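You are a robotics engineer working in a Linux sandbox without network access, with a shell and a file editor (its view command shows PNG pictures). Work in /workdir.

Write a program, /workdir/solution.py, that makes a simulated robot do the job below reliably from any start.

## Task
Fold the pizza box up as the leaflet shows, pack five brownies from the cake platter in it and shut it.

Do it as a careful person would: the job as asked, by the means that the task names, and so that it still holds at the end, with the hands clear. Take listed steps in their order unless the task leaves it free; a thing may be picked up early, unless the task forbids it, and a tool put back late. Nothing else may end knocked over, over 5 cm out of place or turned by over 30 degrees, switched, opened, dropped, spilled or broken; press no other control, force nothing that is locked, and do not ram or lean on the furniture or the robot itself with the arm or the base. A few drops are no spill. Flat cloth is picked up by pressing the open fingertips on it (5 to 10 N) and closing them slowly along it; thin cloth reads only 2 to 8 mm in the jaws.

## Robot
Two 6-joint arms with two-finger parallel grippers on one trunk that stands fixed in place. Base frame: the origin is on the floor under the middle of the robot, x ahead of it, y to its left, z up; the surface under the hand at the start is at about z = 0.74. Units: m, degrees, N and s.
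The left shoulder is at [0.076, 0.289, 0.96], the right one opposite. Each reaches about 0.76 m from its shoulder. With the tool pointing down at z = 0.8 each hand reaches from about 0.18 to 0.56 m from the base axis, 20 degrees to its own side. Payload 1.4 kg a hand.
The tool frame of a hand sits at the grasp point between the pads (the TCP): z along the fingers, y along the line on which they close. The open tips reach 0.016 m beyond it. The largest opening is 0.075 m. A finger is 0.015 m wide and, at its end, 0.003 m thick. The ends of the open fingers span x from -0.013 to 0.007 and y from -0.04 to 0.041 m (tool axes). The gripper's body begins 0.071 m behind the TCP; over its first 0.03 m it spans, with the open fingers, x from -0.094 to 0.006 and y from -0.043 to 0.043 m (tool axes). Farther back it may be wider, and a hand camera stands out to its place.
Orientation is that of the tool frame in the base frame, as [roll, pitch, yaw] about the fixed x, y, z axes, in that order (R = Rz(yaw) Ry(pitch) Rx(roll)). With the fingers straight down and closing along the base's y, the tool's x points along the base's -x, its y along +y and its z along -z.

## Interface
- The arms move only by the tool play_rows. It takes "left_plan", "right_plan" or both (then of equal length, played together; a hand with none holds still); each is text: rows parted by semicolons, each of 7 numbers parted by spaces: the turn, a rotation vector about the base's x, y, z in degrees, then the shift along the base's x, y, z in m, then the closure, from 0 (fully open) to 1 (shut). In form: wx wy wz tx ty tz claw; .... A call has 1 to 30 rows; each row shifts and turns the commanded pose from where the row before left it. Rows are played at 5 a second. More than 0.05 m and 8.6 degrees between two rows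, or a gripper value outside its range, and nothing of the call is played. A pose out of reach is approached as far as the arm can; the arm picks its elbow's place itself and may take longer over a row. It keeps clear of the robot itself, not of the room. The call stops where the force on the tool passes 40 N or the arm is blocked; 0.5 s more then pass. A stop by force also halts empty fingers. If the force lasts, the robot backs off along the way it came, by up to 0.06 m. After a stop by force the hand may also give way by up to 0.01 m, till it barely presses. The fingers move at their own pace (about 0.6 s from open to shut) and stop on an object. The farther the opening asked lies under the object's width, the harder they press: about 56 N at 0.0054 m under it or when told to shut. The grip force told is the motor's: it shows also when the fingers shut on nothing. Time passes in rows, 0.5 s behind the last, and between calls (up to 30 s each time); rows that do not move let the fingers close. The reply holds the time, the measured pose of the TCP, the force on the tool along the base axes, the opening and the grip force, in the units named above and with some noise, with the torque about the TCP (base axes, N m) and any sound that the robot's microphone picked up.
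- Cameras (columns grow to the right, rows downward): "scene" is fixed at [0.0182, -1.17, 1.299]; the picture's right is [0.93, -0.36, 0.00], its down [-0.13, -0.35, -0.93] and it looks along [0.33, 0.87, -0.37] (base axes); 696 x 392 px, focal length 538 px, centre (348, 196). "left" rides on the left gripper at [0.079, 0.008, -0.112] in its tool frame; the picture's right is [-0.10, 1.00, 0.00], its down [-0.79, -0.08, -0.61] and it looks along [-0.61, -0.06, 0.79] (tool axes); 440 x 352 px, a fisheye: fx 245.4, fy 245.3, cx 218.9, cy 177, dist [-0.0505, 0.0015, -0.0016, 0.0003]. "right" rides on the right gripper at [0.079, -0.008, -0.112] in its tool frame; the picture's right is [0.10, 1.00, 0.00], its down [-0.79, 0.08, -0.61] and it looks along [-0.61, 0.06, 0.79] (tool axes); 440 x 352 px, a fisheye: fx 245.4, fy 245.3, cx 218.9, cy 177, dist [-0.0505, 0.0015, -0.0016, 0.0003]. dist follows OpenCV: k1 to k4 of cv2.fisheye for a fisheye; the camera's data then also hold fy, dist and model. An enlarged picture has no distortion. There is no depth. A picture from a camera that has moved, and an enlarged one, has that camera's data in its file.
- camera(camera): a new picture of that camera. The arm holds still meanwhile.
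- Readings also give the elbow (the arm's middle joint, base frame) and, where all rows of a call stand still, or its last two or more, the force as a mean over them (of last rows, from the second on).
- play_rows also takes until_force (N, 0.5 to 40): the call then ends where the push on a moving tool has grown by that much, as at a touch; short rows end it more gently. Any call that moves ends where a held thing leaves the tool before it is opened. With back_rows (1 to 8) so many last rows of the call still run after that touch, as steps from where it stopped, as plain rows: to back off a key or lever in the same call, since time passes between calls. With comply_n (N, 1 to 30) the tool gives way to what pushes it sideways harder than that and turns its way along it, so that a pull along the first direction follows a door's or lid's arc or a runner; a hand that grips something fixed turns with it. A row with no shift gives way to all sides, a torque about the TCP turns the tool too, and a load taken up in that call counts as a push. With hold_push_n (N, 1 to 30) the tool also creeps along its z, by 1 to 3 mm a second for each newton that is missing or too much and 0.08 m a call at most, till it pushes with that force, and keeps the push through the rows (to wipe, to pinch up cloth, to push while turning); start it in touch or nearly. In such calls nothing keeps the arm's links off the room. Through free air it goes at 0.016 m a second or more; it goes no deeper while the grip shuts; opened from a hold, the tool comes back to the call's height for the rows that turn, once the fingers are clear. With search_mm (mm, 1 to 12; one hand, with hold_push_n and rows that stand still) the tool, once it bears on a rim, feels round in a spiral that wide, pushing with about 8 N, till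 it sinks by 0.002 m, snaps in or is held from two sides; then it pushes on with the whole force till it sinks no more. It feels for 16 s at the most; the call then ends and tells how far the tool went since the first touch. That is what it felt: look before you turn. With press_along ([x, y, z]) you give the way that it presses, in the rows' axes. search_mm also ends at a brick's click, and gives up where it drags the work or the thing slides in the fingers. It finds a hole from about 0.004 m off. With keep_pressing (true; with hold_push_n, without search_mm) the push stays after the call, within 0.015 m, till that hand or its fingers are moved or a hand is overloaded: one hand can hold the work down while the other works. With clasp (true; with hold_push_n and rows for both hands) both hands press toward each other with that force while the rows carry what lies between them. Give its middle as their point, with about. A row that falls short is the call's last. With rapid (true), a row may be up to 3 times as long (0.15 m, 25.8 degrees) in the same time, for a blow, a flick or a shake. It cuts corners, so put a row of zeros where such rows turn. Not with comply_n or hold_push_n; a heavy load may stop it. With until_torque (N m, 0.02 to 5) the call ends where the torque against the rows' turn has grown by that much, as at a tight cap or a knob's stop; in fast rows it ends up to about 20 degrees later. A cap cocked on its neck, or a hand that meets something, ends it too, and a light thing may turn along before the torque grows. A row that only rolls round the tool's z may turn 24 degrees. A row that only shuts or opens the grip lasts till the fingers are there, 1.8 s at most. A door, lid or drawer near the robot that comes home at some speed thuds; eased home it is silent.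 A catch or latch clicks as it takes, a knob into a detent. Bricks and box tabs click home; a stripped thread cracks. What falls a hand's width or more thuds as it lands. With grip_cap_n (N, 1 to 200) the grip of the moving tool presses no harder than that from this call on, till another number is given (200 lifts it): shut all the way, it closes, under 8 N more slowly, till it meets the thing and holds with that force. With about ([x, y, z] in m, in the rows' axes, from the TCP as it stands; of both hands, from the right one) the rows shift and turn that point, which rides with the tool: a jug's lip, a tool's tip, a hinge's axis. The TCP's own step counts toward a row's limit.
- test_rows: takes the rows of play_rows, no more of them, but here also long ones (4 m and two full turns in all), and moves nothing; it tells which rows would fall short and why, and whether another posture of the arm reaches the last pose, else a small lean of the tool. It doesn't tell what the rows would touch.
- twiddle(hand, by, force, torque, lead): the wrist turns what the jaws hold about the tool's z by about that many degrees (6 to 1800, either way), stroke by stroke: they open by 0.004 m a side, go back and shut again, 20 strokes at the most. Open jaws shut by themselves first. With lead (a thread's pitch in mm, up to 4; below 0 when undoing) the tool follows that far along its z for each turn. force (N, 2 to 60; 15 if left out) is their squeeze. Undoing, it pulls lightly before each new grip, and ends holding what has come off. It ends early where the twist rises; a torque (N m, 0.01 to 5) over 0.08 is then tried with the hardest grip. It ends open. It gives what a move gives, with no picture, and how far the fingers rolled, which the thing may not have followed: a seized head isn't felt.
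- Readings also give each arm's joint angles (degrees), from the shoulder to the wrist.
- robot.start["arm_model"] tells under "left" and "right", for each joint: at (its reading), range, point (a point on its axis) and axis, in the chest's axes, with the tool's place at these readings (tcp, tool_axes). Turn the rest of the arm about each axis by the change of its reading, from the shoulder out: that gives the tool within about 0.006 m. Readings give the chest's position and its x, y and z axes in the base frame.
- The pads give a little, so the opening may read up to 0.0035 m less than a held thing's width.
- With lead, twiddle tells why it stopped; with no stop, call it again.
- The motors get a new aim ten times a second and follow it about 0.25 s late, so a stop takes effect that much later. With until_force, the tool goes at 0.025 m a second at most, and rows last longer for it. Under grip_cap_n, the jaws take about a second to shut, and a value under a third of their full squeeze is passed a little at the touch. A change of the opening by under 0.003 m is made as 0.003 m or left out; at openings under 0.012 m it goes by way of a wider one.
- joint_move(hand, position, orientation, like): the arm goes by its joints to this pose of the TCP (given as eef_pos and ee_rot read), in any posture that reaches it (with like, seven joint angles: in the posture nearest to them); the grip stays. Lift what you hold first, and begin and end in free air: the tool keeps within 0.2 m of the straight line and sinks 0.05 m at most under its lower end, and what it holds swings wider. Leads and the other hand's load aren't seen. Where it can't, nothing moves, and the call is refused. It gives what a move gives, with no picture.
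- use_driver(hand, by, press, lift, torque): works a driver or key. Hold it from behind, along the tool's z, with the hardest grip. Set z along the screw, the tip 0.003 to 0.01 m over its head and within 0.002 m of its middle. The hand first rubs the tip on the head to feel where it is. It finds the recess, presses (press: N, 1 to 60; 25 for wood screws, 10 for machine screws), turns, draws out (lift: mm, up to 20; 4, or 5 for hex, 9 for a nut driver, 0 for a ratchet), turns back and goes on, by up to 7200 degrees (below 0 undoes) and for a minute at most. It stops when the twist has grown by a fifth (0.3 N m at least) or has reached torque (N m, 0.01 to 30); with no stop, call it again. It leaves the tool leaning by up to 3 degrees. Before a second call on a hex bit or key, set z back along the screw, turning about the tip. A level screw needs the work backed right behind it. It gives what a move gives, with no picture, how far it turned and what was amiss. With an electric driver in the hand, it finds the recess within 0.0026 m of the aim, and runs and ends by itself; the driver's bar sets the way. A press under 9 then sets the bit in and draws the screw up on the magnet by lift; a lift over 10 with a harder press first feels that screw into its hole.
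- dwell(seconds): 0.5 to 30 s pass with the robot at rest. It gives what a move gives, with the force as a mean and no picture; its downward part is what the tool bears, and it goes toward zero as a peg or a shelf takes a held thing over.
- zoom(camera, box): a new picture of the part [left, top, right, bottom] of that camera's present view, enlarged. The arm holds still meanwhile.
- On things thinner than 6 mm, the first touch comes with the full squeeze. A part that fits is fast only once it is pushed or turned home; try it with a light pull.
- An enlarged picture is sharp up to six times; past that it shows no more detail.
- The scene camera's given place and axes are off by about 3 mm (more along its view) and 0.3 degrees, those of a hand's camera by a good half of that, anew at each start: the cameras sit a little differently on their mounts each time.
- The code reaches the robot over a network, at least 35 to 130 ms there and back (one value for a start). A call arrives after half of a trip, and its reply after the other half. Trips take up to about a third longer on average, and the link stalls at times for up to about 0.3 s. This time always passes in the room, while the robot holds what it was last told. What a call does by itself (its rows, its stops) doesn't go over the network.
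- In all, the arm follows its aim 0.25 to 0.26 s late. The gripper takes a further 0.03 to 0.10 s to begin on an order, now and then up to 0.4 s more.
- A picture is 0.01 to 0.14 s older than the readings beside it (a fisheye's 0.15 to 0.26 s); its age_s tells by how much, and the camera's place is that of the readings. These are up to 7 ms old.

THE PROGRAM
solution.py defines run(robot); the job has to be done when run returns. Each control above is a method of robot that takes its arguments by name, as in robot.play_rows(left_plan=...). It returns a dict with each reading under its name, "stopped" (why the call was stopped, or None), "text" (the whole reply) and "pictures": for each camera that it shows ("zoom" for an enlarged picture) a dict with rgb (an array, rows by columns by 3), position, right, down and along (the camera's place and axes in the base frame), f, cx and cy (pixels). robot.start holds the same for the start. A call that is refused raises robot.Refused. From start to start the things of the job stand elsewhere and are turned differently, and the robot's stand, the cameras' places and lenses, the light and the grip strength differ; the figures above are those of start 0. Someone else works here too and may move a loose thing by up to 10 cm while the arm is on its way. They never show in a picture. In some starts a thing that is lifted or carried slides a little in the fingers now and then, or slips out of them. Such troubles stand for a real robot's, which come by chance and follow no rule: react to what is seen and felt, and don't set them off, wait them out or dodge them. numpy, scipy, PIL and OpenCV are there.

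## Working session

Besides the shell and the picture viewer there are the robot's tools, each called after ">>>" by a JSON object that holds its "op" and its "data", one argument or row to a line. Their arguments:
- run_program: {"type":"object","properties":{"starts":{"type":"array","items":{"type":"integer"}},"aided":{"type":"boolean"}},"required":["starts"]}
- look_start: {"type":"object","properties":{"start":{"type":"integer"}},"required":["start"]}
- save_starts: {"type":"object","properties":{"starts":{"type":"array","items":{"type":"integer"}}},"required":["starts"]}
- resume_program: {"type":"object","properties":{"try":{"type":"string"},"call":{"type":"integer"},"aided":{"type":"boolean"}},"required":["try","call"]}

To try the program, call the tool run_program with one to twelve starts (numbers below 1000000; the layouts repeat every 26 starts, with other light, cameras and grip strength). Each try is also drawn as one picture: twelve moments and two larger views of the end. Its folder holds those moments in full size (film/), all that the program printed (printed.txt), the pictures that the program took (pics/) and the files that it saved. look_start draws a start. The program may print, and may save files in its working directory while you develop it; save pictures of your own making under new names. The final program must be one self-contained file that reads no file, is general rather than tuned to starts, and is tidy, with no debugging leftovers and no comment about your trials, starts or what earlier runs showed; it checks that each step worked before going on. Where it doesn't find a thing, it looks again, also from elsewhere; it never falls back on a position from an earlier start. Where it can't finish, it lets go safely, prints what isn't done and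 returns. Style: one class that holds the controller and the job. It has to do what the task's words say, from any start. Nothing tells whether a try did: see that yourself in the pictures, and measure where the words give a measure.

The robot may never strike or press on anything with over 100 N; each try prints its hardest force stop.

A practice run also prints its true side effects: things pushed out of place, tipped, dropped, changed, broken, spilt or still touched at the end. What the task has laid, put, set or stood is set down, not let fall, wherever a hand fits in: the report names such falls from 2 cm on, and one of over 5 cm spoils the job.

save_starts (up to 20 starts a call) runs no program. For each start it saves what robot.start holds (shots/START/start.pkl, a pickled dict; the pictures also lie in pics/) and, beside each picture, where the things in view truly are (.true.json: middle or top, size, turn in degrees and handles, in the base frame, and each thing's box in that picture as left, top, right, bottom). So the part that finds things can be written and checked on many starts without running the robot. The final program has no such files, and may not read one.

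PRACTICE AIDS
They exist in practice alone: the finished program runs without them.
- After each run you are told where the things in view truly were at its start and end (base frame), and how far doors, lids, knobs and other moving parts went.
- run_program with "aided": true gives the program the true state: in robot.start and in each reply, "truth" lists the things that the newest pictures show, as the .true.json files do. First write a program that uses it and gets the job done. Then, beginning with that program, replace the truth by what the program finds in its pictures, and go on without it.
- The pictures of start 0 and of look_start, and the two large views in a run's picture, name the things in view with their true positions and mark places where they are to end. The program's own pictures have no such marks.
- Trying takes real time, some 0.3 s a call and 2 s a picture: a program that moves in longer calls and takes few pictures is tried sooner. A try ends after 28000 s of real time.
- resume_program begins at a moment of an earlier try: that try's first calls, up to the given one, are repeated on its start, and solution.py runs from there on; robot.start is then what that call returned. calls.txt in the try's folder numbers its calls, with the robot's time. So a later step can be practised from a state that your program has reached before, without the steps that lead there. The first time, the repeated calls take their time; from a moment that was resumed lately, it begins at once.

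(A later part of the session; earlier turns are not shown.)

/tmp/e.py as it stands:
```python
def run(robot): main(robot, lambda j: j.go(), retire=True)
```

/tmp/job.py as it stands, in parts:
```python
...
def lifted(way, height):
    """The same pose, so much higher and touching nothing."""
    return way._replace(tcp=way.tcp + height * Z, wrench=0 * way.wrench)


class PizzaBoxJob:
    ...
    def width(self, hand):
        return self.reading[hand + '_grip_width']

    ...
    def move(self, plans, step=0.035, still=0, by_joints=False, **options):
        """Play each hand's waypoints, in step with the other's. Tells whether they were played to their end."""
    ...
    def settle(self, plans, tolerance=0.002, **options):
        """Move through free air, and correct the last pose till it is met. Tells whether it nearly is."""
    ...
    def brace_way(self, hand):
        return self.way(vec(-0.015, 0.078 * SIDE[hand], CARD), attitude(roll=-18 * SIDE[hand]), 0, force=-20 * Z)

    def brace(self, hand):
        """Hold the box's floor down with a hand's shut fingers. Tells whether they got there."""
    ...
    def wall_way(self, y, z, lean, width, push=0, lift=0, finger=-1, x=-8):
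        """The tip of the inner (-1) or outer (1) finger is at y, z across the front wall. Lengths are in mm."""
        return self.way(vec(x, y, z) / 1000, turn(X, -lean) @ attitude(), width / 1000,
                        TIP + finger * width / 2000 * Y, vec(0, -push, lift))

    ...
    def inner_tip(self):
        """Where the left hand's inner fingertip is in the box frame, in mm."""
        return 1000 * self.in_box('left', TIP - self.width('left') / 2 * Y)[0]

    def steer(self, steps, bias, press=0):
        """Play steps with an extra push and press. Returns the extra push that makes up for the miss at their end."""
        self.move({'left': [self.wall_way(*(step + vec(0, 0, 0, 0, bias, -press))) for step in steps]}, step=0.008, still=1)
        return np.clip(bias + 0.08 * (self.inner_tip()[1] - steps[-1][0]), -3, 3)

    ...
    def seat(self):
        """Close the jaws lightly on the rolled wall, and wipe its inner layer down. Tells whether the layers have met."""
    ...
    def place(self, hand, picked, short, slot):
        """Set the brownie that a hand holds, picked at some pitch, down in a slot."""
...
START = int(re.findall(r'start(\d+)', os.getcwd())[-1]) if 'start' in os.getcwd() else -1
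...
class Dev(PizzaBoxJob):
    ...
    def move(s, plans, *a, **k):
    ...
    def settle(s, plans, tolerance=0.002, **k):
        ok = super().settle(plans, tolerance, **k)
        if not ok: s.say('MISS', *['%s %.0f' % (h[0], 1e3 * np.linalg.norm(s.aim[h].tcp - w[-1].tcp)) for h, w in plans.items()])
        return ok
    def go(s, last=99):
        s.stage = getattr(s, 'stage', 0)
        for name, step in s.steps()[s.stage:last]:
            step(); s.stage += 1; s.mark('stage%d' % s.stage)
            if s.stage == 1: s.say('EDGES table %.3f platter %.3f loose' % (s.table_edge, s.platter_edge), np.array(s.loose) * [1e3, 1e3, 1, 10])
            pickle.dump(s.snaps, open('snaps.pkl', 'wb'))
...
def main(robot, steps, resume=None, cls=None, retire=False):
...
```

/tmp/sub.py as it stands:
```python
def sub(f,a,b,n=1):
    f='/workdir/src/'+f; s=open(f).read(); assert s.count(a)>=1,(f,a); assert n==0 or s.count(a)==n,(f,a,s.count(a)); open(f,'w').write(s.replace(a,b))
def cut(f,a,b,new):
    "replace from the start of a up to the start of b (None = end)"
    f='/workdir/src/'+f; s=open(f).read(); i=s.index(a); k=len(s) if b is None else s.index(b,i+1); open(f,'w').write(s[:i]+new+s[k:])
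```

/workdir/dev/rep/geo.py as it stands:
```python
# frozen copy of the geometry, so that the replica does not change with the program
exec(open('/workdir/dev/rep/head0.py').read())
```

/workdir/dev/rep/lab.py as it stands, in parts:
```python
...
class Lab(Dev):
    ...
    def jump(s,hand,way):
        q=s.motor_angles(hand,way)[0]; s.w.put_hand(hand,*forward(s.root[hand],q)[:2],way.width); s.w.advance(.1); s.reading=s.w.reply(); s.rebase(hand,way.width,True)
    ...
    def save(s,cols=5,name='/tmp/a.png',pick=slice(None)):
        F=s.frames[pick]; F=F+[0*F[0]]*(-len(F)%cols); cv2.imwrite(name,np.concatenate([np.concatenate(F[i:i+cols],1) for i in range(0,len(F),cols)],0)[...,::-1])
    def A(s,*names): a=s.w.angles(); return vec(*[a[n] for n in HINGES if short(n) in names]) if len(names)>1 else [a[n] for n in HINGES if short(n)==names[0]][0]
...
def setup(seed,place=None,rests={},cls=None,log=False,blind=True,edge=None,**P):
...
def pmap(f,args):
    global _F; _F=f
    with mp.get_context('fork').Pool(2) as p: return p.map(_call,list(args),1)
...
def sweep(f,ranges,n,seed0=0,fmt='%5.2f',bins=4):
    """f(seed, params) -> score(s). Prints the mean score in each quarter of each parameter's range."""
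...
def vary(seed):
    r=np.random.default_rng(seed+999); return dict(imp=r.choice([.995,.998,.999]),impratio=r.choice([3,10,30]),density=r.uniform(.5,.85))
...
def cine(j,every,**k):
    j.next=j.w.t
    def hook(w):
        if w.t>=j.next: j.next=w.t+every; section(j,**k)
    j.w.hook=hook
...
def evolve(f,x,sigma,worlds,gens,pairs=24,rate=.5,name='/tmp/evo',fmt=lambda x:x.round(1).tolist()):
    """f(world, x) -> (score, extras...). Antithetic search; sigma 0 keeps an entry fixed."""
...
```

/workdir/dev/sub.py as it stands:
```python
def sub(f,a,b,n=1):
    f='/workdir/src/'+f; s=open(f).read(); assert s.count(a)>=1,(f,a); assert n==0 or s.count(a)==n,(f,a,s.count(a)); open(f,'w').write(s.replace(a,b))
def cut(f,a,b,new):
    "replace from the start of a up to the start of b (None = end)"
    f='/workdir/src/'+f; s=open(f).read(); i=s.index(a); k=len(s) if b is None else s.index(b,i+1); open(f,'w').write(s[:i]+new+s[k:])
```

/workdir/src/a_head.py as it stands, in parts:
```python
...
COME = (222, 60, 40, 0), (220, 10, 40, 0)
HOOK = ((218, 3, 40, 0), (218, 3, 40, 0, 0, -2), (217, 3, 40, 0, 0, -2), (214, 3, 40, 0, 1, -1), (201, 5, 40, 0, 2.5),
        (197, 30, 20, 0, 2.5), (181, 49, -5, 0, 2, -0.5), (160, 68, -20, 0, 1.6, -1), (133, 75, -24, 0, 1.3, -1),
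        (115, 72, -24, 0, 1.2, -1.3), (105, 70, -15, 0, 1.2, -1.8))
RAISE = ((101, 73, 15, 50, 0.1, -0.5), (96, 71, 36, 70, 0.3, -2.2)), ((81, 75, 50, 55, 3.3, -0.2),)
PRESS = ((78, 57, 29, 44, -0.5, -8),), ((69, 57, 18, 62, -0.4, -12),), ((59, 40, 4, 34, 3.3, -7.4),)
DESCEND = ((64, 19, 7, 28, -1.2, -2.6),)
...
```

```bash
cd /workdir && cat > /tmp/s2.py <<'EOF'
exec(open('/workdir/dev/rep/lab.py').read())
def prep(seed,S=None,log=False):
    r=np.random.default_rng(seed); u=r.uniform; E=u(57,68); S=S or u(76,81); old=u()<.2
    j=setup(seed,(.37+u(-.015,.015),u(-.03,.03),u(-3,3)),dict(fS=S+u(-1.5,1.5),nS=S+u(-1.5,1.5),fFE=E+u(-4,4),nFE=E+u(-4,4),fBE=88,nBE=88,FW=0,WT=u(8,16) if old else u(0,5),IW=u(2,8) if old else u(14,29)),edge=.58,log=log,
            mu_card=u(.38,.6),mu_pad=u(.78,1.1),fw=u(.62,.85),moment=u(.85,1.15),band=u(.06,.12),**vary(seed))
    j.jump('right',lifted(j.brace_way('right'),.02)); j.jump('left',lifted(j.wall_way(*COME[1]),.01)); j.brace('right')
    j.settle({'left':[j.wall_way(*COME[1])]},.002); j.old=old; j.clicks=0; return j
def chain(j,hook,rais,press=PRESS,desc=DESCEND,say=False):
    T=[]
    def note(t): T.append(np.r_[j.A('FW','WT','IW'),j.A('fFE'),j.A('nFE'),j.inner_tip()[1:]]); say and print(t,T[-1].round())
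    j.move({'left':[j.wall_way(*s) for s in hook]},step=.012); note('hook'); b=0
    for s in rais: b=j.steer(s,b); note('raise')
    if T[-1][1]+T[-1][2]<85: return T
    for extra in (0,5):
        for n,s in enumerate(press): b=j.steer(s,b,extra*(n>0)); note('press')
        if j.inner_tip()[2]<44: break
    j.steer(desc,b); note('desc'); return T
def good(T): a=T[-1]; return a[0]>75 and a[1]+a[2]>140 and a[1]<92.5
def fam(k):
    d,y,z,F=k['d'],k['y'],k['z'],k['F']
    hook=HOOK[:4]+((k['y0'],5,40,0,2.5),(k['y0']-4-d*.5,30-d*.4,20,0,2.5),(181-d*.8,49-d*.7,k['l'],0,2,-.5),(160-d*.5,68-d,k['l']-12,0,2,-.5),(135,75-d,k['l']-15,0,F,-1),(y+4,z,k['l']-10,0,F,-1.5))
    rais=(((y+2,z+1,15,50,F*.6,-1.5),(y,z+2,36,70,F*.6,-2.2)),((81+k['e'],75-k['e'],50,55,3.3,-.2),))
    return hook,rais
def f(seed,k):
    j=prep(seed); T=chain(j,*fam(k)); return T[1][1]+T[1][2]>85,T[2][1]+T[2][2]>85,T[2][0]>70,good(T)
if __name__=='__main__':
    sweep(f,dict(d=(5,22),y=(100,122),z=(52,72),F=(1,3.5),y0=(188,202),l=(-10,10),e=(0,8)),200,100,fmt="%4.2f")
EOF
python3 /tmp/s2.py
```

```text
n 200 of 200 mean 0.56 0.03 0.86 0.03 173s
d        (5,22)             0.66 0.59 0.47 0.54 | 0.04 0.04 0.02 0.02 | 0.81 0.80 0.93 0.93 | 0.04 0.04 0.02 0.02
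y        (100,122)          0.55 0.59 0.52 0.57 | 0.07 0.00 0.00 0.04 | 0.86 0.80 0.93 0.88 | 0.07 0.00 0.00 0.04
z        (52,72)            0.88 0.65 0.37 0.33 | 0.08 0.02 0.02 0.00 | 0.73 0.88 0.93 0.93 | 0.08 0.02 0.02 0.00
F        (1,3.5)            0.61 0.66 0.46 0.51 | 0.06 0.00 0.02 0.04 | 0.80 0.86 0.93 0.87 | 0.06 0.00 0.02 0.04
y0       (188,202)          0.30 0.44 0.80 0.77 | 0.00 0.00 0.08 0.05 | 0.97 0.93 0.70 0.84 | 0.00 0.00 0.08 0.05
l        (-10,10)           0.63 0.53 0.47 0.64 | 0.05 0.02 0.02 0.04 | 0.86 0.88 0.87 0.84 | 0.05 0.02 0.02 0.04
e        (0,8)              0.67 0.47 0.62 0.44 | 0.00 0.00 0.07 0.04 | 0.90 0.93 0.79 0.87 | 0.00 0.00 0.07 0.04
```

```bash
cd /workdir && cat > /tmp/s3.py <<'EOF'
exec(open('/tmp/s2.py').read().rsplit("if __na"+"me__",1)[0])
j=prep(int(sys.argv[1])); cine(j,.4,y1=230); k=dict(d=12,y=110,z=57,F=2,y0=199,l=0,e=4); k.update(eval('dict(%s)'%sys.argv[2])); chain(j,*fam(k),say=True); j.save(6,pick=slice(2,38))
EOF
python3 /tmp/s3.py 3 ""
```

```text
hook [ 32.  40.  54.  61.  61. 134.  61.]
raise [ 37.  58.  50.  75.  76. 120.  58.]
raise [74. 40. 35. 85. 85. 78. 80.]
```

View /tmp/a.png

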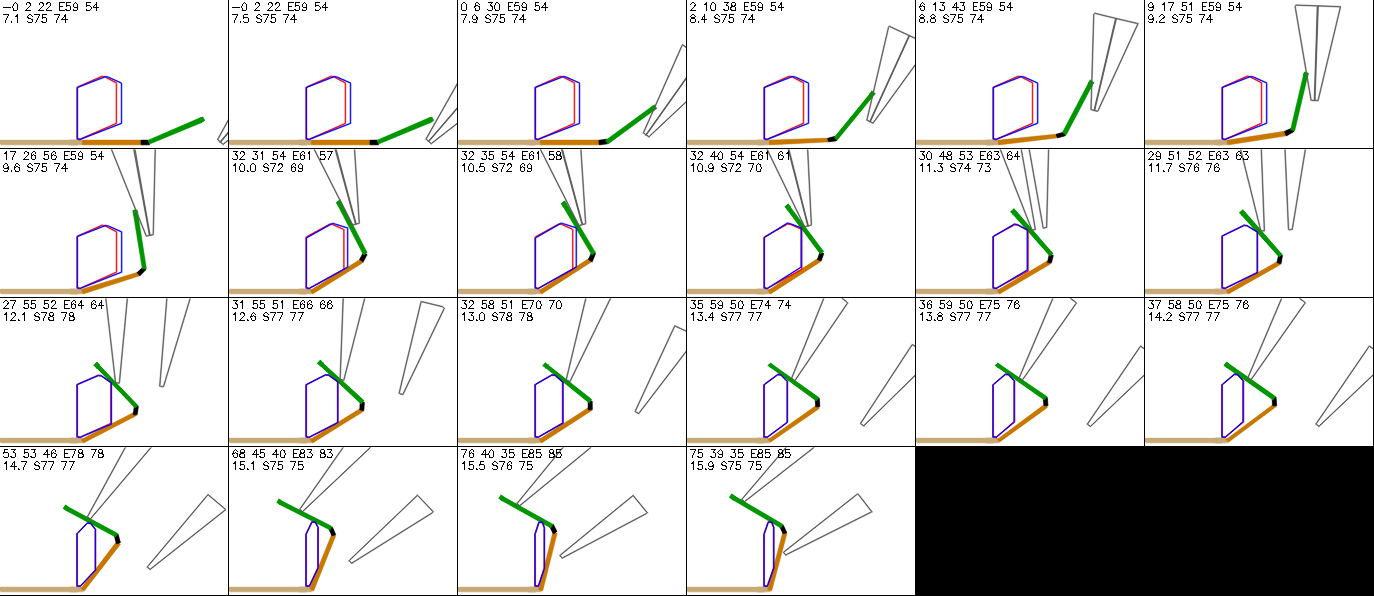

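```bash
cd /workdir && sed -i 's/if T\[-1\]\[1\]+T\[-1\]\[2\]<85: return T/if sum(T[-1][:3])<130: return T/; s/return T\[1\]\[1\]+T\[1\]\[2\]>85,T\[2\]\[1\]+T\[2\]\[2\]>85,T\[2\]\[0\]>70,good(T)/return sum(T[1][:3])>125,sum(T[2][:3])>130,T[2][0]>70,good(T)/; s/sweep(f,dict(d=(5,22),y=(100,122),z=(52,72),F=(1,3.5),y0=(188,202),l=(-10,10),e=(0,8)),200,100/sweep(f,dict(d=(5,18),y=(100,122),z=(50,66),F=(1,3.5),y0=(195,205),l=(-10,10),e=(0,8)),200,100/' /tmp/s2.py && python3 /tmp/s2.py
```

```text
n 200 of 200 mean 0.96 0.94 0.69 0.89 253s
d        (5,18)             0.98 0.94 0.95 1.00 | 0.94 0.89 0.95 0.98 | 0.66 0.56 0.79 0.76 | 0.85 0.85 0.91 0.95
y        (100,122)          1.00 0.98 1.00 0.88 | 0.88 0.90 0.98 1.00 | 0.66 0.55 0.80 0.78 | 0.86 0.80 0.95 0.96
z        (50,66)            1.00 0.98 0.95 0.93 | 0.86 0.92 0.98 0.98 | 0.41 0.69 0.84 0.84 | 0.76 0.90 0.95 0.95
F        (1,3.5)            0.92 0.96 0.98 1.00 | 0.90 0.90 0.96 0.98 | 0.61 0.64 0.80 0.71 | 0.86 0.84 0.93 0.93
y0       (195,205)          0.94 0.95 0.98 1.00 | 1.00 0.98 0.88 0.86 | 0.92 0.77 0.42 0.59 | 0.97 0.93 0.82 0.82
l        (-10,10)           0.98 0.95 0.96 0.98 | 0.95 1.00 0.91 0.87 | 0.70 0.70 0.73 0.62 | 0.91 0.98 0.84 0.82
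e        (0,8)              1.00 0.98 0.95 0.93 | 0.90 0.93 0.97 0.93 | 0.73 0.76 0.59 0.71 | 0.86 0.91 0.89 0.91
```

```bash
cd /workdir && cat > /tmp/s4.py <<'EOF'
exec(open('/tmp/s2.py').read().rsplit("if __na"+"me__",1)[0])
def f(seed,k):
    j=prep(seed,S=k['S']); T=chain(j,*fam(k)); g=good(T)
    if g: j.seat()
    return sum(T[1][:3])>125,sum(T[2][:3])>130,T[2][0]>70,g,j.clicks>0
sweep(f,dict(d=(12,18),y=(112,120),z=(57,64),F=(2.2,3.2),y0=(194,199),l=(-7,1),e=(0,6),S=(74,81)),120,400,fmt="%4.2f")
print(fam(dict(d=15,y=116,z=60,F=2.7,y0=197,l=-3,e=3)))
EOF
python3 /tmp/s4.py
```

```text
n 120 of 120 mean 0.99 0.99 0.94 0.91 0.36 303s
d        (12,18)            0.97 1.00 1.00 1.00 | 1.00 1.00 1.00 0.97 | 0.94 0.97 0.96 0.91 | 0.97 0.79 0.87 0.97 | 0.43 0.45 0.26 0.27
y        (112,120)          1.00 1.00 0.95 1.00 | 1.00 1.00 1.00 0.96 | 0.97 0.89 0.95 0.96 | 0.92 0.89 1.00 0.83 | 0.33 0.42 0.36 0.30
z        (57,64)            1.00 1.00 1.00 0.97 | 1.00 1.00 0.97 1.00 | 0.88 0.93 0.97 0.97 | 0.96 0.96 0.94 0.77 | 0.46 0.25 0.42 0.30
F        (2.2,3.2)          1.00 0.97 1.00 1.00 | 1.00 0.97 1.00 1.00 | 0.97 0.97 0.88 0.92 | 0.87 0.95 0.92 0.88 | 0.32 0.26 0.40 0.50
y0       (194,199)          0.96 1.00 1.00 1.00 | 0.96 1.00 1.00 1.00 | 0.93 1.00 0.92 0.90 | 0.78 0.95 0.92 0.97 | 0.26 0.34 0.50 0.34
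l        (-7,1)             1.00 1.00 0.97 1.00 | 1.00 0.97 1.00 1.00 | 1.00 0.93 0.84 1.00 | 0.86 0.90 0.90 0.97 | 0.28 0.37 0.39 0.40
e        (0,6)              1.00 1.00 1.00 0.97 | 1.00 1.00 1.00 0.97 | 0.92 0.95 0.96 0.94 | 0.96 0.92 0.87 0.88 | 0.50 0.22 0.35 0.41
S        (74,81)            1.00 0.97 1.00 1.00 | 1.00 1.00 0.97 1.00 | 0.92 0.94 0.94 0.97 | 0.88 0.97 0.85 0.93 | 0.28 0.39 0.38 0.37
(((218, 3, 40, 0), (218, 3, 40, 0, 0, -2), (217, 3, 40, 0, 0, -2), (214, 3, 40, 0, 1, -1), (197, 5, 40, 0, 2.5), (185.5, 24.0, 20, 0, 2.5), (169.0, 38.5, -3, 0, 2, -0.5), (152.5, 53, -15, 0, 2, -0.5), (135, 60, -18, 0, 2.7, -1), (120, 60, -13, 0, 2.7, -1.5)), (((118, 61, 15, 50, 1.62, -1.5), (116, 62, 36, 70, 1.62, -2.2)), ((84, 72, 50, 55, 3.3, -0.2),)))
```

```bash
cd /workdir && cat > /tmp/p1.py <<'EOF'
exec(open('/tmp/sub.py').read())
cut('a_head.py', "HOOK = (", "PRESS = (", """HOOK = ((218, 3, 40, 0), (218, 3, 40, 0, 0, -2), (217, 3, 40, 0, 0, -2), (214, 3, 40, 0, 1, -1), (198, 5, 40, 0, 2.5),
        (186, 24, 20, 0, 2.5), (169, 39, -3, 0, 2, -0.5), (153, 53, -15, 0, 2, -0.5), (135, 60, -18, 0, 2.7, -1),
        (120, 59, -13, 0, 2.7, -1.5))
RAISE = ((118, 60, 15, 50, 1.6, -1.5), (116, 61, 36, 70, 1.6, -2.2)), ((83, 73, 50, 55, 3.3, -0.2),)
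""")
EOF
python3 /tmp/p1.py; sed -n '/^COME/,/^LEAVE/p' src/a_head.py; dev/mk.sh /tmp/e.py; cat > /tmp/s5.py <<'EOF'
exec(open('/tmp/s2.py').read().rsplit("if __na"+"me__",1)[0])
def f(seed):
    j=prep(seed); T=chain(j,HOOK,RAISE); j.out=io.StringIO(); j.told={}; j.seat(); return '%d %s\n'%(seed,T[-1].round())+'\n'.join(l[8:150] for l in j.out.getvalue().split('\n'))
for x in pmap(f,range(400,406)): print(x)
EOF
python3 /tmp/s5.py; sed -n 1,40p /tmp/w9.py
```

```text
COME = (222, 60, 40, 0), (220, 10, 40, 0)
HOOK = ((218, 3, 40, 0), (218, 3, 40, 0, 0, -2), (217, 3, 40, 0, 0, -2), (214, 3, 40, 0, 1, -1), (198, 5, 40, 0, 2.5),
        (186, 24, 20, 0, 2.5), (169, 39, -3, 0, 2, -0.5), (153, 53, -15, 0, 2, -0.5), (135, 60, -18, 0, 2.7, -1),
        (120, 59, -13, 0, 2.7, -1.5))
RAISE = ((118, 60, 15, 50, 1.6, -1.5), (116, 61, 36, 70, 1.6, -2.2)), ((83, 73, 50, 55, 3.3, -0.2),)
PRESS = ((78, 57, 29, 44, -0.5, -8),), ((69, 57, 18, 62, -0.4, -12),), ((59, 40, 4, 34, 3.3, -7.4),)
DESCEND = ((64, 19, 7, 28, -1.2, -2.6),)
LEAVE = (85, 30, 0, 27), (85, 100, 0, 27)
400 [88. 81. 71. 89. 89. 73. 19.]
seat:1215 B367,-11,-2.0 FW=89 WT=88 IW=90 fS=90 fFE=89 fBE=87 nS=90 nFE=90 nBE=87 |l -8,94,20 w9.5 g20 F-1,-10,8  heard: click, click

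401 [89. 90. 52. 89. 89. 72. 29.]
seat:1215 B381,25,0.5 FW=89 WT=85 IW=84 fS=90 fFE=89 fBE=87 nS=90 nFE=89 nBE=87 |l -6,92,25 w15.2 g20 F1,-4,10 
seat:1215 IW=85 |l -9,93,24 w15.1 g15 F-2,-3,6 
seat:1215 WT=90 IW=88 |l -10,101,24 w9.6 g30 F-2,9,5  heard: click, click

402 [88. 71. 79. 89. 89. 73. 26.]
seat:1215 B366,22,-3.1 FW=90 WT=77 IW=103 fS=90 fFE=90 fBE=87 nS=90 nFE=90 nBE=87 |l -9,101,20 w8.9 g20 F1,7,8 
seat:1218 IW=104 |l -9,96,18 w9.7 g20 F-2,-4,21 
seat:1215 B366,23,-3.1 WT=79 IW=101 |l -10,101,17 w8.9 g15 F-3,4,3 
seat:1218 WT=84 IW=96 |l -8,99,13 w12.1 g15 F0,-2,27  heard: click, click

403 [88. 65. 89. 89. 89. 78. 19.]
seat:1215 B382,7,-1.1 FW=89 WT=87 IW=93 fS=90 fFE=89 fBE=87 nS=90 nFE=89 nBE=87 |l -9,100,15 w9.7 g20 F-0,-6,2  heard: click, click

404 [ 90.  37. 118.  89.  89.  77.  11.]
seat:1215 B373,-3,-0.8 FW=91 WT=56 IW=123 fS=89 fFE=90 fBE=87 nS=89 nFE=90 nBE=87 |l -9,100,5 w9.4 g20 F-0,-5,-1 
seat:1218 WT=60 IW=120 |l -9,101,4 w10.0 g20 F0,0,14 
seat:1215 B373,-2,-0.8 WT=58 IW=122 |l -10,100,4 w8.5 g15 F-2,-12,-3 
seat:1218 B373,-2,-0.7 WT=59 IW=120 |l -8,102,5 w12.7 g15 F0,-2,22 
seat:1215 B373,-0,-0.7 WT=57 IW=122 |l -9,104,5 w9.2 g30 F1,-1,1 
seat:1218 B373,-0,-0.8 WT=59 IW=120 |l -9,104,4 w11.2 g30 F2,1,20 

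405 [90. 32. 97. 92. 92. 74. 39.]
seat:1215 B382,6,-0.2 FW=90 WT=32 IW=121 fS=88 fFE=89 fBE=87 nS=88 nFE=89 nBE=87 |l -9,95,35 w17.3 g20 F0,-2,16 
seat:1215 WT=40 IW=124 fS=89 nS=89 |l -8,97,33 w13.8 g15 F1,-0,13 
seat:1218 WT=68 IW=112 |l -8,101,18 w11.5 g15 F1,-2,27 
seat:1215 WT=61 IW=118 |l -9,99,16 w8.5 g30 F-1,-8,5 
seat:1218 WT=63 IW=117 |l -9,101,12 w10.4 g30 F1,-0,25 

exec(open("/tmp/w7.py").read().rsplit("if __na"+"me__",1)[0])
def seat(j,k):
    p0=j.w.place(); at=lambda *w: j.wall_way(-1,*w,x=-8); t=j.w.t; l0=k['lean0']
    ok=j.move({'left':[at(78,k['z0'],l0,24,-1,-k['p0']),at(91,k['z0'],l0,14,-k['push']/2,-k['p0'])._replace(width=.003)]},step=.008,still=3,grip_cap_n=k['cap'])
    a0=j.A('FW','WT','IW')
    ok=ok and j.move({'left':[at(93,k['z0']-3,l0,12,-k['push']*.7,-k['press']*.6)._replace(width=0),at(93,k['z0']-8,k['lean1'],12,-k['push'],-k['press'])._replace(width=0)]},step=.008,still=3)
    a=j.A('FW','WT','IW'); w=j.width('left')
    return sum(j.w.clicked)/2,a[1]>84 and a.sum()>267,a0[1]/100,a[1]/100,(a.sum()-200)/100,ok,w*100,np.abs(j.w.place()-p0)@[100,100,.2]
if __name__=='__main__':
    J=ready(14,300); r=np.random.default_rng(1); R=dict(z0=(16,30),lean0=(-2,14),lean1=(-10,10),cap=(10,34),push=(-2,8),press=(12,30),p0=(2,12))
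    K=[{k:r.uniform(*v) for k,v in R.items()} for _ in range(560)]; S=np.array(fresh(lambda i:seat(J[i%14],K[i]),range(len(K))),float)
    pickle.dump((K,S,list(range(len(K)))),open('/tmp/sweep.pkl','wb')); print('click good WT0 WT tot ok w moved'); marg(fmt='%4.2f'); print(np.round([S[i::14,1].mean() for i in range(14)],1))
```

```bash
cd /workdir && grep -n -i -E 'moment|band|yield|fw|rest' dev/rep/world.py | cut -c1-260
```

```text
6:P0 = dict(density=0.75, moment=1.0, keep=0.58, band=0.07, damp=0.012, mu_table=0.55, mu_pad=0.75, mu_card=0.45, dt=0.002, imp=0.998, tc=0.006,
7:          impratio=10, arm_fric=1.15, err=1.0, arm=4e-5, ear=1.0, noslip=0, cham=0.0, hard=0.02, fw=1.0, slot=(0.0905, 0.0968))
75:        for k, sp in (('moment', .15), ('keep', .03), ('mu_table', .1), ('mu_pad', .08)): P[k] *= 1 + sp * rng.uniform(-1, 1)
81:        s.M = np.array([(LENGTH.get(h) or LENGTH[h.split()[-1]]) * (P['ear'] if 'ear' in h.split() else P['fw'] if h == 'front wall' else 1) for h in HINGES]) * P['moment']; s.rest = np.zeros(len(HINGES)); s.peak = np.zeros(len(HINGES))
95:    def set_box(s, place, rests={}):
97:        for k, v in rests.items():
98:            i = HINGES.index(k); r, a = v if np.ndim(v) else (v - 3 * (v > 30), v); s.rest[i] = np.radians(r); s.d.qpos[s.hq[i]] = np.radians(a)
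124:        th, k = s.d.qpos[s.hq], s.P['keep']; e0 = np.radians(15); e = e0 + np.abs(s.rest) * (1 - k) / k
125:        over = th - s.rest; ex = np.sign(over) * np.maximum(np.abs(over) - e, 0)
126:        s.rest += ex * np.where(ex * s.rest >= 0, k, 1); e = e0 + np.abs(s.rest) * (1 - k) / k; s.peak = np.maximum(s.peak, th)
127:        M = s.M * (0.85 + s.P["hard"] * ((np.abs(s.rest) + e) / 1.57 - .6))
128:        s.m.jnt_stiffness[s.hj] = M / e; s.m.qpos_spring[s.hq] = s.rest; s.m.dof_frictionloss[s.hv] = s.P['band'] * M
258:        o, R = s.box(); R = turn(Z, s.place()[2]); fw = R @ vec(cos(az) * cos(el), sin(az) * cos(el), -sin(el)); rt = np.cross(fw, Z); rt /= np.linalg.norm(rt); dn = np.cross(fw, rt)
259:        v, u = np.indices(size); k = half / (size[1] / 2) / 1.5; rays = (fw + ((u - size[1] / 2) * k)[..., None] * rt + ((v - size[0] / 2) * k)[..., None] * dn).reshape(-1, 3)
263:        im = s.render(o + R @ vec(*at) - 1.5 * fw, rays / np.linalg.norm(rays, axis=1)[:, None], size); s.m.geom_rgba[:] = keep; return im
```

```bash
cd /workdir && cat > /tmp/s6.py <<'EOF'
exec(open('/tmp/s2.py').read().rsplit("if __na"+"me__",1)[0])
X0=np.array([RAISE[1][0],*[p[0] for p in PRESS],DESCEND[0],(80,22,2,22,-1,-6),(92,22,2,12,-2,-8),(93,19,1,12,-3,-12),(93,14,-2,12,-4,-20)],float)
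SG=np.array([[4,4,4,4,.8,.8]]*5+[[3,3,2,2,1,1.5],[1.5,3,2,0,1.5,2],[1.5,2,2,0,1.5,2],[1.5,2,2,0,1.5,2]],float)
def ready(seed):
    j=prep(seed); j.move({'left':[j.wall_way(*s) for s in HOOK]},step=.012); j.b=j.steer(RAISE[0],0); return j
def rest(j,x,say=False):
    T=[]; p0=j.w.place()
    def note(t): T.append(np.r_[j.A('FW','WT','IW'),j.A('fFE'),j.A('nFE'),j.inner_tip()[1:]]); say and print(t,T[-1].round())
    b=j.steer([x[0]],j.b); note('raise')
    if sum(T[-1][:3])<130: return 0,0,0,0,0
    for extra in (0,5):
        for n in range(3): b=j.steer([x[1+n]],b,extra*(n>0)); note('press')
        if j.inner_tip()[2]<x[3][1]+4: break
    j.steer([x[4]],b); note('desc'); g=good(T); wt=T[-1][1]
    if not g: return .3*sum(T[-1][:3])/270,0,0,0,0
    shut=lambda s:j.wall_way(*s)._replace(width=0)
    j.move({'left':[j.wall_way(*x[5]),shut(x[6])]},step=.008,still=4,grip_cap_n=20); note('shut'); first=j.clicks>0
    if j.clicks<2 and j.width('left')<.014: j.move({'left':[shut(x[7]),shut(x[8])]},step=.008,still=4); note('wipe')
    moved=np.abs(j.w.place()-p0)@[100,100,.3]
    return .4+.5*min(wt,85)/85+.4*min(T[-1][1],85)/85+.4*(j.clicks>0)-.1*extra/5-.1*max(moved-1,0),1,wt/100,first,j.clicks>0
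if __name__=='__main__':
    J=[ready(s) for s in range(500,532)]
    x=evolve(lambda w,x:rest(J[w],x),X0,SG,len(J),60,pairs=24,rate=.6,name='/tmp/evo6')
EOF
rm -f /tmp/evo6.stop; cp /tmp/job.py /tmp/job_s6.py; (nohup nice python3 /tmp/s6.py > /tmp/s6.log 2>&1 &) ; sleep 5
cat > /tmp/e5.py <<'EOF'
class Exp(Dev):
    TWIST = 155 if START % 2 else 150
    def FINGER(s, h): return -s.width(h) / 2 * Y * (h == 'left' and s.stage == 4)
def run(robot): main(robot, lambda j: j.go(5), cls=Exp)
EOF
cat src/[a-y]_*.py dev/wrap.py /tmp/e5.py > solution.py; python3 -m py_compile solution.py && rm -rf __pycache__
```

```text
(no output)
```

>>> {"op": "run_program", "data": {
  "starts": [3,5,7,8,10,11,12,16,17,18],
  "aided": true
}}

```text
start 3: the program ran to its end; ended at 713 s after 329 calls; force stops 1, the hardest at 41 N; side effects: none; picture: runs/059_start3/film.png
truly, at the start (base frame, m): pizza box middle [0.379, -0.087, 0.741], turned 165.0 degrees; brownie middle [0.616, 0.11, 0.757], turned -87.0 degrees; pizza box inside top [0.379, -0.089, 0.743], turned 165.0 degrees; brownie middle [0.615, -0.2, 0.757], turned -87.0 degrees; brownie middle [0.615, -0.045, 0.757], turned -91.0 degrees; brownie middle [0.614, 0.033, 0.757], turned -92.0 degrees; brownie middle [0.616, -0.122, 0.757], turned -88.0 degrees; pizza box back wall middle [0.346, -0.21, 0.741], turned to -0.0 degrees (shut 90.0, open 0.0); pizza box right front ear middle [0.295, 0.068, 0.741], turned to -0.0 degrees (shut 90.0, open 0.0); pizza box lid middle [0.314, -0.328, 0.741], turned to -0.0 degrees (shut 90.0, open 0.0); pizza box right back ear middle [0.228, -0.177, 0.741], turned to 0.0 degrees (shut 90.0, open 0.0); pizza box inner wall middle [0.428, 0.091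, 0.741], turned to 0.0 degrees (shut 90.0, open 0.0); pizza box wall top middle [0.42, 0.064, 0.741], turned to -0.0 degrees (shut 90.0, open 0.0); pizza box front wall middle [0.413, 0.036, 0.741], turned to -0.0 degrees (shut 90.0, open 0.0); pizza box left back ear middle [0.464, -0.242, 0.741], turned to 0.0 degrees (shut 90.0, open 0.0); pizza box right lid wing middle [0.205, -0.302, 0.741], turned to 0.0 degrees (shut 90.0, open 0.0)
truly, at the end (base frame, m): pizza box middle [0.384, -0.002, 0.741], turned -179.0 degrees; brownie middle [0.616, 0.11, 0.757], turned -87.0 degrees; pizza box inside top [0.385, -0.004, 0.743], turned -179.0 degrees; brownie middle [0.615, -0.2, 0.757], turned -87.0 degrees; brownie middle [0.615, -0.045, 0.757], turned -91.0 degrees; brownie middle [0.614, 0.033, 0.757], turned -92.0 degrees; brownie middle [0.616, -0.122, 0.757], turned -88.0 degrees; pizza box right front ear middle [0.299, 0.106, 0.777], turned to 68.3 degrees (shut 90.0, open 0.0); pizza box right side middle [0.276, -0.003, 0.764], turned to 62.0 degrees (shut 90.0, open 0.0); pizza box inner wall middle [0.383, 0.133, 0.752], turned to 148.4 degrees (shut 90.0, open 0.0); pizza box front wall middle [0.383, 0.125, 0.742], turned to 1.8 degrees (shut 90.0, open 0.0); pizza box left front ear middle [0.468, 0.108, 0.777], turned to 68.3 degrees (shut 90.0, open 0.0); pizza box lid flap middle [0.388, -0.369, 0.741], turned to 0.0 degrees (shut 90.0, open 0.0); pizza box right back ear middle [0.302, -0.104, 0.777], turned to 83.2 degrees (shut 90.0, open 0.0); pizza box left side middle [0.493, -0.001, 0.764], turned to 62.0 degrees (shut 90.0, open 0.0); pizza box right lid wing middle [0.275, -0.256, 0.742], turned to 0.4 degrees (shut 90.0, open 0.0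)
truly, parts that move: pizza box back wall turns from 90 (shut) to 0 (open) degrees: -0 at the start, -0.1 to 0.1 on the way, 0 at the end; pizza box right front ear turns from 90 (shut) to 0 (open) degrees: -0 at the start, -22.3 to 127.5 on the way, 68.3 at the end; pizza box lid turns from 90 (shut) to 0 (open) degrees: -0 at the start, -0 to -0 on the way, -0 at the end; pizza box right back ear turns from 90 (shut) to 0 (open) degrees: 0 at the start, -22.4 to 160.8 on the way, 83.2 at the end; pizza box inner wall turns from 90 (shut) to 0 (open) degrees: 0 at the start, 0 to 154.8 on the way, 148.4 at the end; pizza box wall top turns from 90 (shut) to 0 (open) degrees: -0 at the start, -0 to 25.6 on the way, 14.6 at the end; pizza box front wall turns from 90 (shut) to 0 (open) degrees: -0 at the start, -0.1 to 22 on the way, 1.8 at the end; pizza box left back ear turns from 90 (shut) to 0 (open) degrees: 0 at the start, -18.3 to 168.2 on the way, 82.1 at the end
stage1 #14 t22; stage2 #85 t164; stage3 #112 t223; stage4 #154 t300; GIVEUP the front wall does not lock
MARK end #329 t712 nFE=68 nBE=83 IW=148 WT=15 FW=2 fBE=82 nS=62 fFE=68 fS=62;

start 5: the program ran to its end; ended at 674 s after 323 calls; force stops 0; side effects: none; picture: runs/059_start5/film.png
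truly, at the start (base frame, m): pizza box middle [0.426, -0.003, 0.741], turned -179.0 degrees; brownie middle [0.616, 0.11, 0.757], turned -87.0 degrees; pizza box inside top [0.426, -0.005, 0.743], turned -179.0 degrees; brownie middle [0.616, -0.122, 0.757], turned -88.0 degrees; brownie middle [0.615, -0.2, 0.757], turned -87.0 degrees; brownie middle [0.614, 0.033, 0.757], turned -92.0 degrees; brownie middle [0.615, -0.045, 0.757], turned -91.0 degrees; pizza box right back ear middle [0.307, -0.133, 0.741], turned to 0.0 degrees (shut 90.0, open 0.0); pizza box right front ear middle [0.3, 0.121, 0.741], turned to -0.0 degrees (shut 90.0, open 0.0); pizza box right lid wing middle [0.32, -0.259, 0.741], turned to 0.0 degrees (shut 90.0, open 0.0); pizza box right side middle [0.303, -0.006, 0.741], turned to 0.0 degrees (shut 90.0, open 0.0); pizza box back wall middle [0.429, -0.13, 0.741], turned to -0.0 degrees (shut 90.0, open 0.0); pizza box lid middle [0.432, -0.252, 0.741], turned to 0.0 degrees (shut 90.0, open 0.0); pizza box front wall middle [0.422, 0.124, 0.741], turned to -0.0 degrees (shut 90.0, open 0.0); pizza box wall top middle [0.422, 0.153, 0.741], turned to -0.0 degrees (shut 90.0, open 0.0); pizza box inner wall middle [0.421, 0.181, 0.741], turned to 0.0 degrees (shut 90.0, open 0.0)
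truly, at the end (base frame, m): pizza box middle [0.382, -0.002, 0.741], turned 180.0 degrees; brownie middle [0.616, 0.11, 0.757], turned -87.0 degrees; pizza box inside top [0.382, -0.004, 0.743], turned 180.0 degrees; brownie middle [0.616, -0.122, 0.757], turned -88.0 degrees; brownie middle [0.614, 0.033, 0.757], turned -92.0 degrees; brownie middle [0.615, -0.045, 0.757], turned -91.0 degrees; pizza box inner wall middle [0.383, 0.174, 0.765], turned to 41.3 degrees (shut 90.0, open 0.0); pizza box left front ear middle [0.46, 0.107, 0.773], turned to 67.5 degrees (shut 90.0, open 0.0); pizza box wall top middle [0.383, 0.154, 0.746], turned to 2.3 degrees (shut 90.0, open 0.0); pizza box front wall middle [0.383, 0.125, 0.744], turned to 4.5 degrees (shut 90.0, open 0.0); pizza box right front ear middle [0.304, 0.107, 0.774], turned to 69.5 degrees (shut 90.0, open 0.0); pizza box lid flap middle [0.38, -0.369, 0.742], turned to 0.0 degrees (shut 90.0, open 0.0); pizza box left side middle [0.485, -0.002, 0.766], turned to 74.9 degrees (shut 90.0, open 0.0); pizza box right side middle [0.278, -0.002, 0.766], turned to 71.9 degrees (shut 90.0, open 0.0); pizza box right lid wing middle [0.269, -0.254, 0.742], turned to 0.4 degrees (shut 90.0, open 0.0); pizza box lid middle [0.381, -0.251, 0.742], turned to -0.0 degrees (shut 90.0, open 0.0)
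truly, parts that move: pizza box right back ear turns from 90 (shut) to 0 (open) degrees: 0 at the start, -9 to 164.1 on the way, 85.1 at the end; pizza box right front ear turns from 90 (shut) to 0 (open) degrees: -0 at the start, -8.9 to 129.6 on the way, 69.5 at the end; pizza box right lid wing turns from 90 (shut) to 0 (open) degrees: 0 at the start, 0 to 0.5 on the way, 0.4 at the end; pizza box right side turns from 90 (shut) to 0 (open) degrees: 0 at the start, 0 to 142.1 on the way, 71.9 at the end; pizza box back wall turns from 90 (shut) to 0 (open) degrees: -0 at the start, -0.8 to 0.2 on the way, 0 at the end; pizza box lid turns from 90 (shut) to 0 (open) degrees: 0 at the start, 0 to 0 on the way, -0 at the end; pizza box front wall turns from 90 (shut) to 0 (open) degrees: -0 at the start, -0.1 to 21.8 on the way, 4.5 at the end; pizza box wall top turns from 90 (shut) to 0 (open) degrees: -0 at the start, -0 to 16.1 on the way, 2.3 at the end
stage1 #14 t23; stage2 #86 t169; stage3 #113 t227; stage4 #159 t305; GIVEUP the box is not to be seen
MARK end #323 t674 nBE=85 nFE=70 nS=72 FW=4 WT=2 IW=41 fFE=68 fS=75 fBE=86;

start 7: the program ran to its end; ended at 414 s after 202 calls; force stops 1, the hardest at 40 N; side effects: none; picture: runs/059_start7/film.png
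truly, at the start (base frame, m): pizza box middle [0.446, 0.147, 0.741], turned 180.0 degrees; brownie middle [0.666, -0.022, 0.757], turned -88.0 degrees; pizza box inside top [0.446, 0.145, 0.743], turned 180.0 degrees; brownie middle [0.664, 0.133, 0.757], turned -92.0 degrees; brownie middle [0.666, 0.21, 0.757], turned -87.0 degrees; brownie middle [0.665, -0.1, 0.757], turned -87.0 degrees; brownie middle [0.665, 0.055, 0.757], turned -91.0 degrees; pizza box right front ear middle [0.325, 0.275, 0.741], turned to -0.0 degrees (shut 90.0, open 0.0); pizza box right lid wing middle [0.334, -0.105, 0.741], turned to 0.0 degrees (shut 90.0, open 0.0); pizza box right side middle [0.324, 0.147, 0.741], turned to 0.0 degrees (shut 90.0, open 0.0); pizza box right back ear middle [0.324, 0.021, 0.741], turned to 0.0 degrees (shut 90.0, open 0.0); pizza box front wall middle [0.447, 0.274, 0.741], turned to -0.0 degrees (shut 90.0, open 0.0); pizza box wall top middle [0.447, 0.303, 0.741], turned to -0.0 degrees (shut 90.0, open 0.0); pizza box inner wall middle [0.447, 0.332, 0.741], turned to 0.0 degrees (shut 90.0, open 0.0); pizza box lid middle [0.446, -0.102, 0.741], turned to 0.0 degrees (shut 90.0, open 0.0); pizza box back wall middle [0.446, 0.02, 0.741], turned to -0.0 degrees (shut 90.0, open 0.0)
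truly, at the end (base frame, m): pizza box middle [0.375, -0.022, 0.742], turned 179.0 degrees; brownie middle [0.666, -0.022, 0.757], turned -88.0 degrees; pizza box inside top [0.375, -0.024, 0.743], turned 179.0 degrees; brownie middle [0.664, 0.133, 0.757], turned -92.0 degrees; brownie middle [0.666, 0.21, 0.757], turned -87.0 degrees; brownie middle [0.665, -0.1, 0.757], turned -87.0 degrees; brownie middle [0.665, 0.055, 0.757], turned -91.0 degrees; pizza box inner wall middle [0.378, 0.138, 0.78], turned to 47.1 degrees (shut 90.0, open 0.0); pizza box wall top middle [0.378, 0.132, 0.753], turned to 23.6 degrees (shut 90.0, open 0.0); pizza box left front ear middle [0.456, 0.086, 0.774], turned to 65.4 degrees (shut 90.0, open 0.0); pizza box front wall middle [0.378, 0.104, 0.746], turned to 11.1 degrees (shut 90.0, open 0.0); pizza box right front ear middle [0.298, 0.09, 0.774], turned to 65.7 degrees (shut 90.0, open 0.0); pizza box lid flap middle [0.366, -0.389, 0.742], turned to 0.0 degrees (shut 90.0, open 0.0); pizza box left side middle [0.479, -0.025, 0.766], turned to 71.9 degrees (shut 90.0, open 0.0); pizza box right lid wing middle [0.257, -0.272, 0.742], turned to 0.0 degrees (shut 90.0, open 0.0); pizza box right side middle [0.27, -0.02, 0.766], turned to 72.5 degrees (shut 90.0, open 0.0)
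truly, parts that move: pizza box right front ear turns from 90 (shut) to 0 (open) degrees: -0 at the start, -17 to 128.1 on the way, 65.7 at the end; pizza box right lid wing turns from 90 (shut) to 0 (open) degrees: 0 at the start, 0 to 0 on the way, 0 at the end; pizza box right side turns from 90 (shut) to 0 (open) degrees: 0 at the start, 0 to 145.3 on the way, 72.5 at the end; pizza box right back ear turns from 90 (shut) to 0 (open) degrees: 0 at the start, -17.1 to 164.8 on the way, 85.7 at the end; pizza box front wall turns from 90 (shut) to 0 (open) degrees: -0 at the start, -0.1 to 41.3 on the way, 11.1 at the end; pizza box wall top turns from 90 (shut) to 0 (open) degrees: -0 at the start, -0 to 50.6 on the way, 23.6 at the end; pizza box inner wall turns from 90 (shut) to 0 (open) degrees: 0 at the start, 0 to 87.2 on the way, 47.1 at the end; pizza box lid turns from 90 (shut) to 0 (open) degrees: 0 at the start, 0 to 0 on the way, -0 at the end
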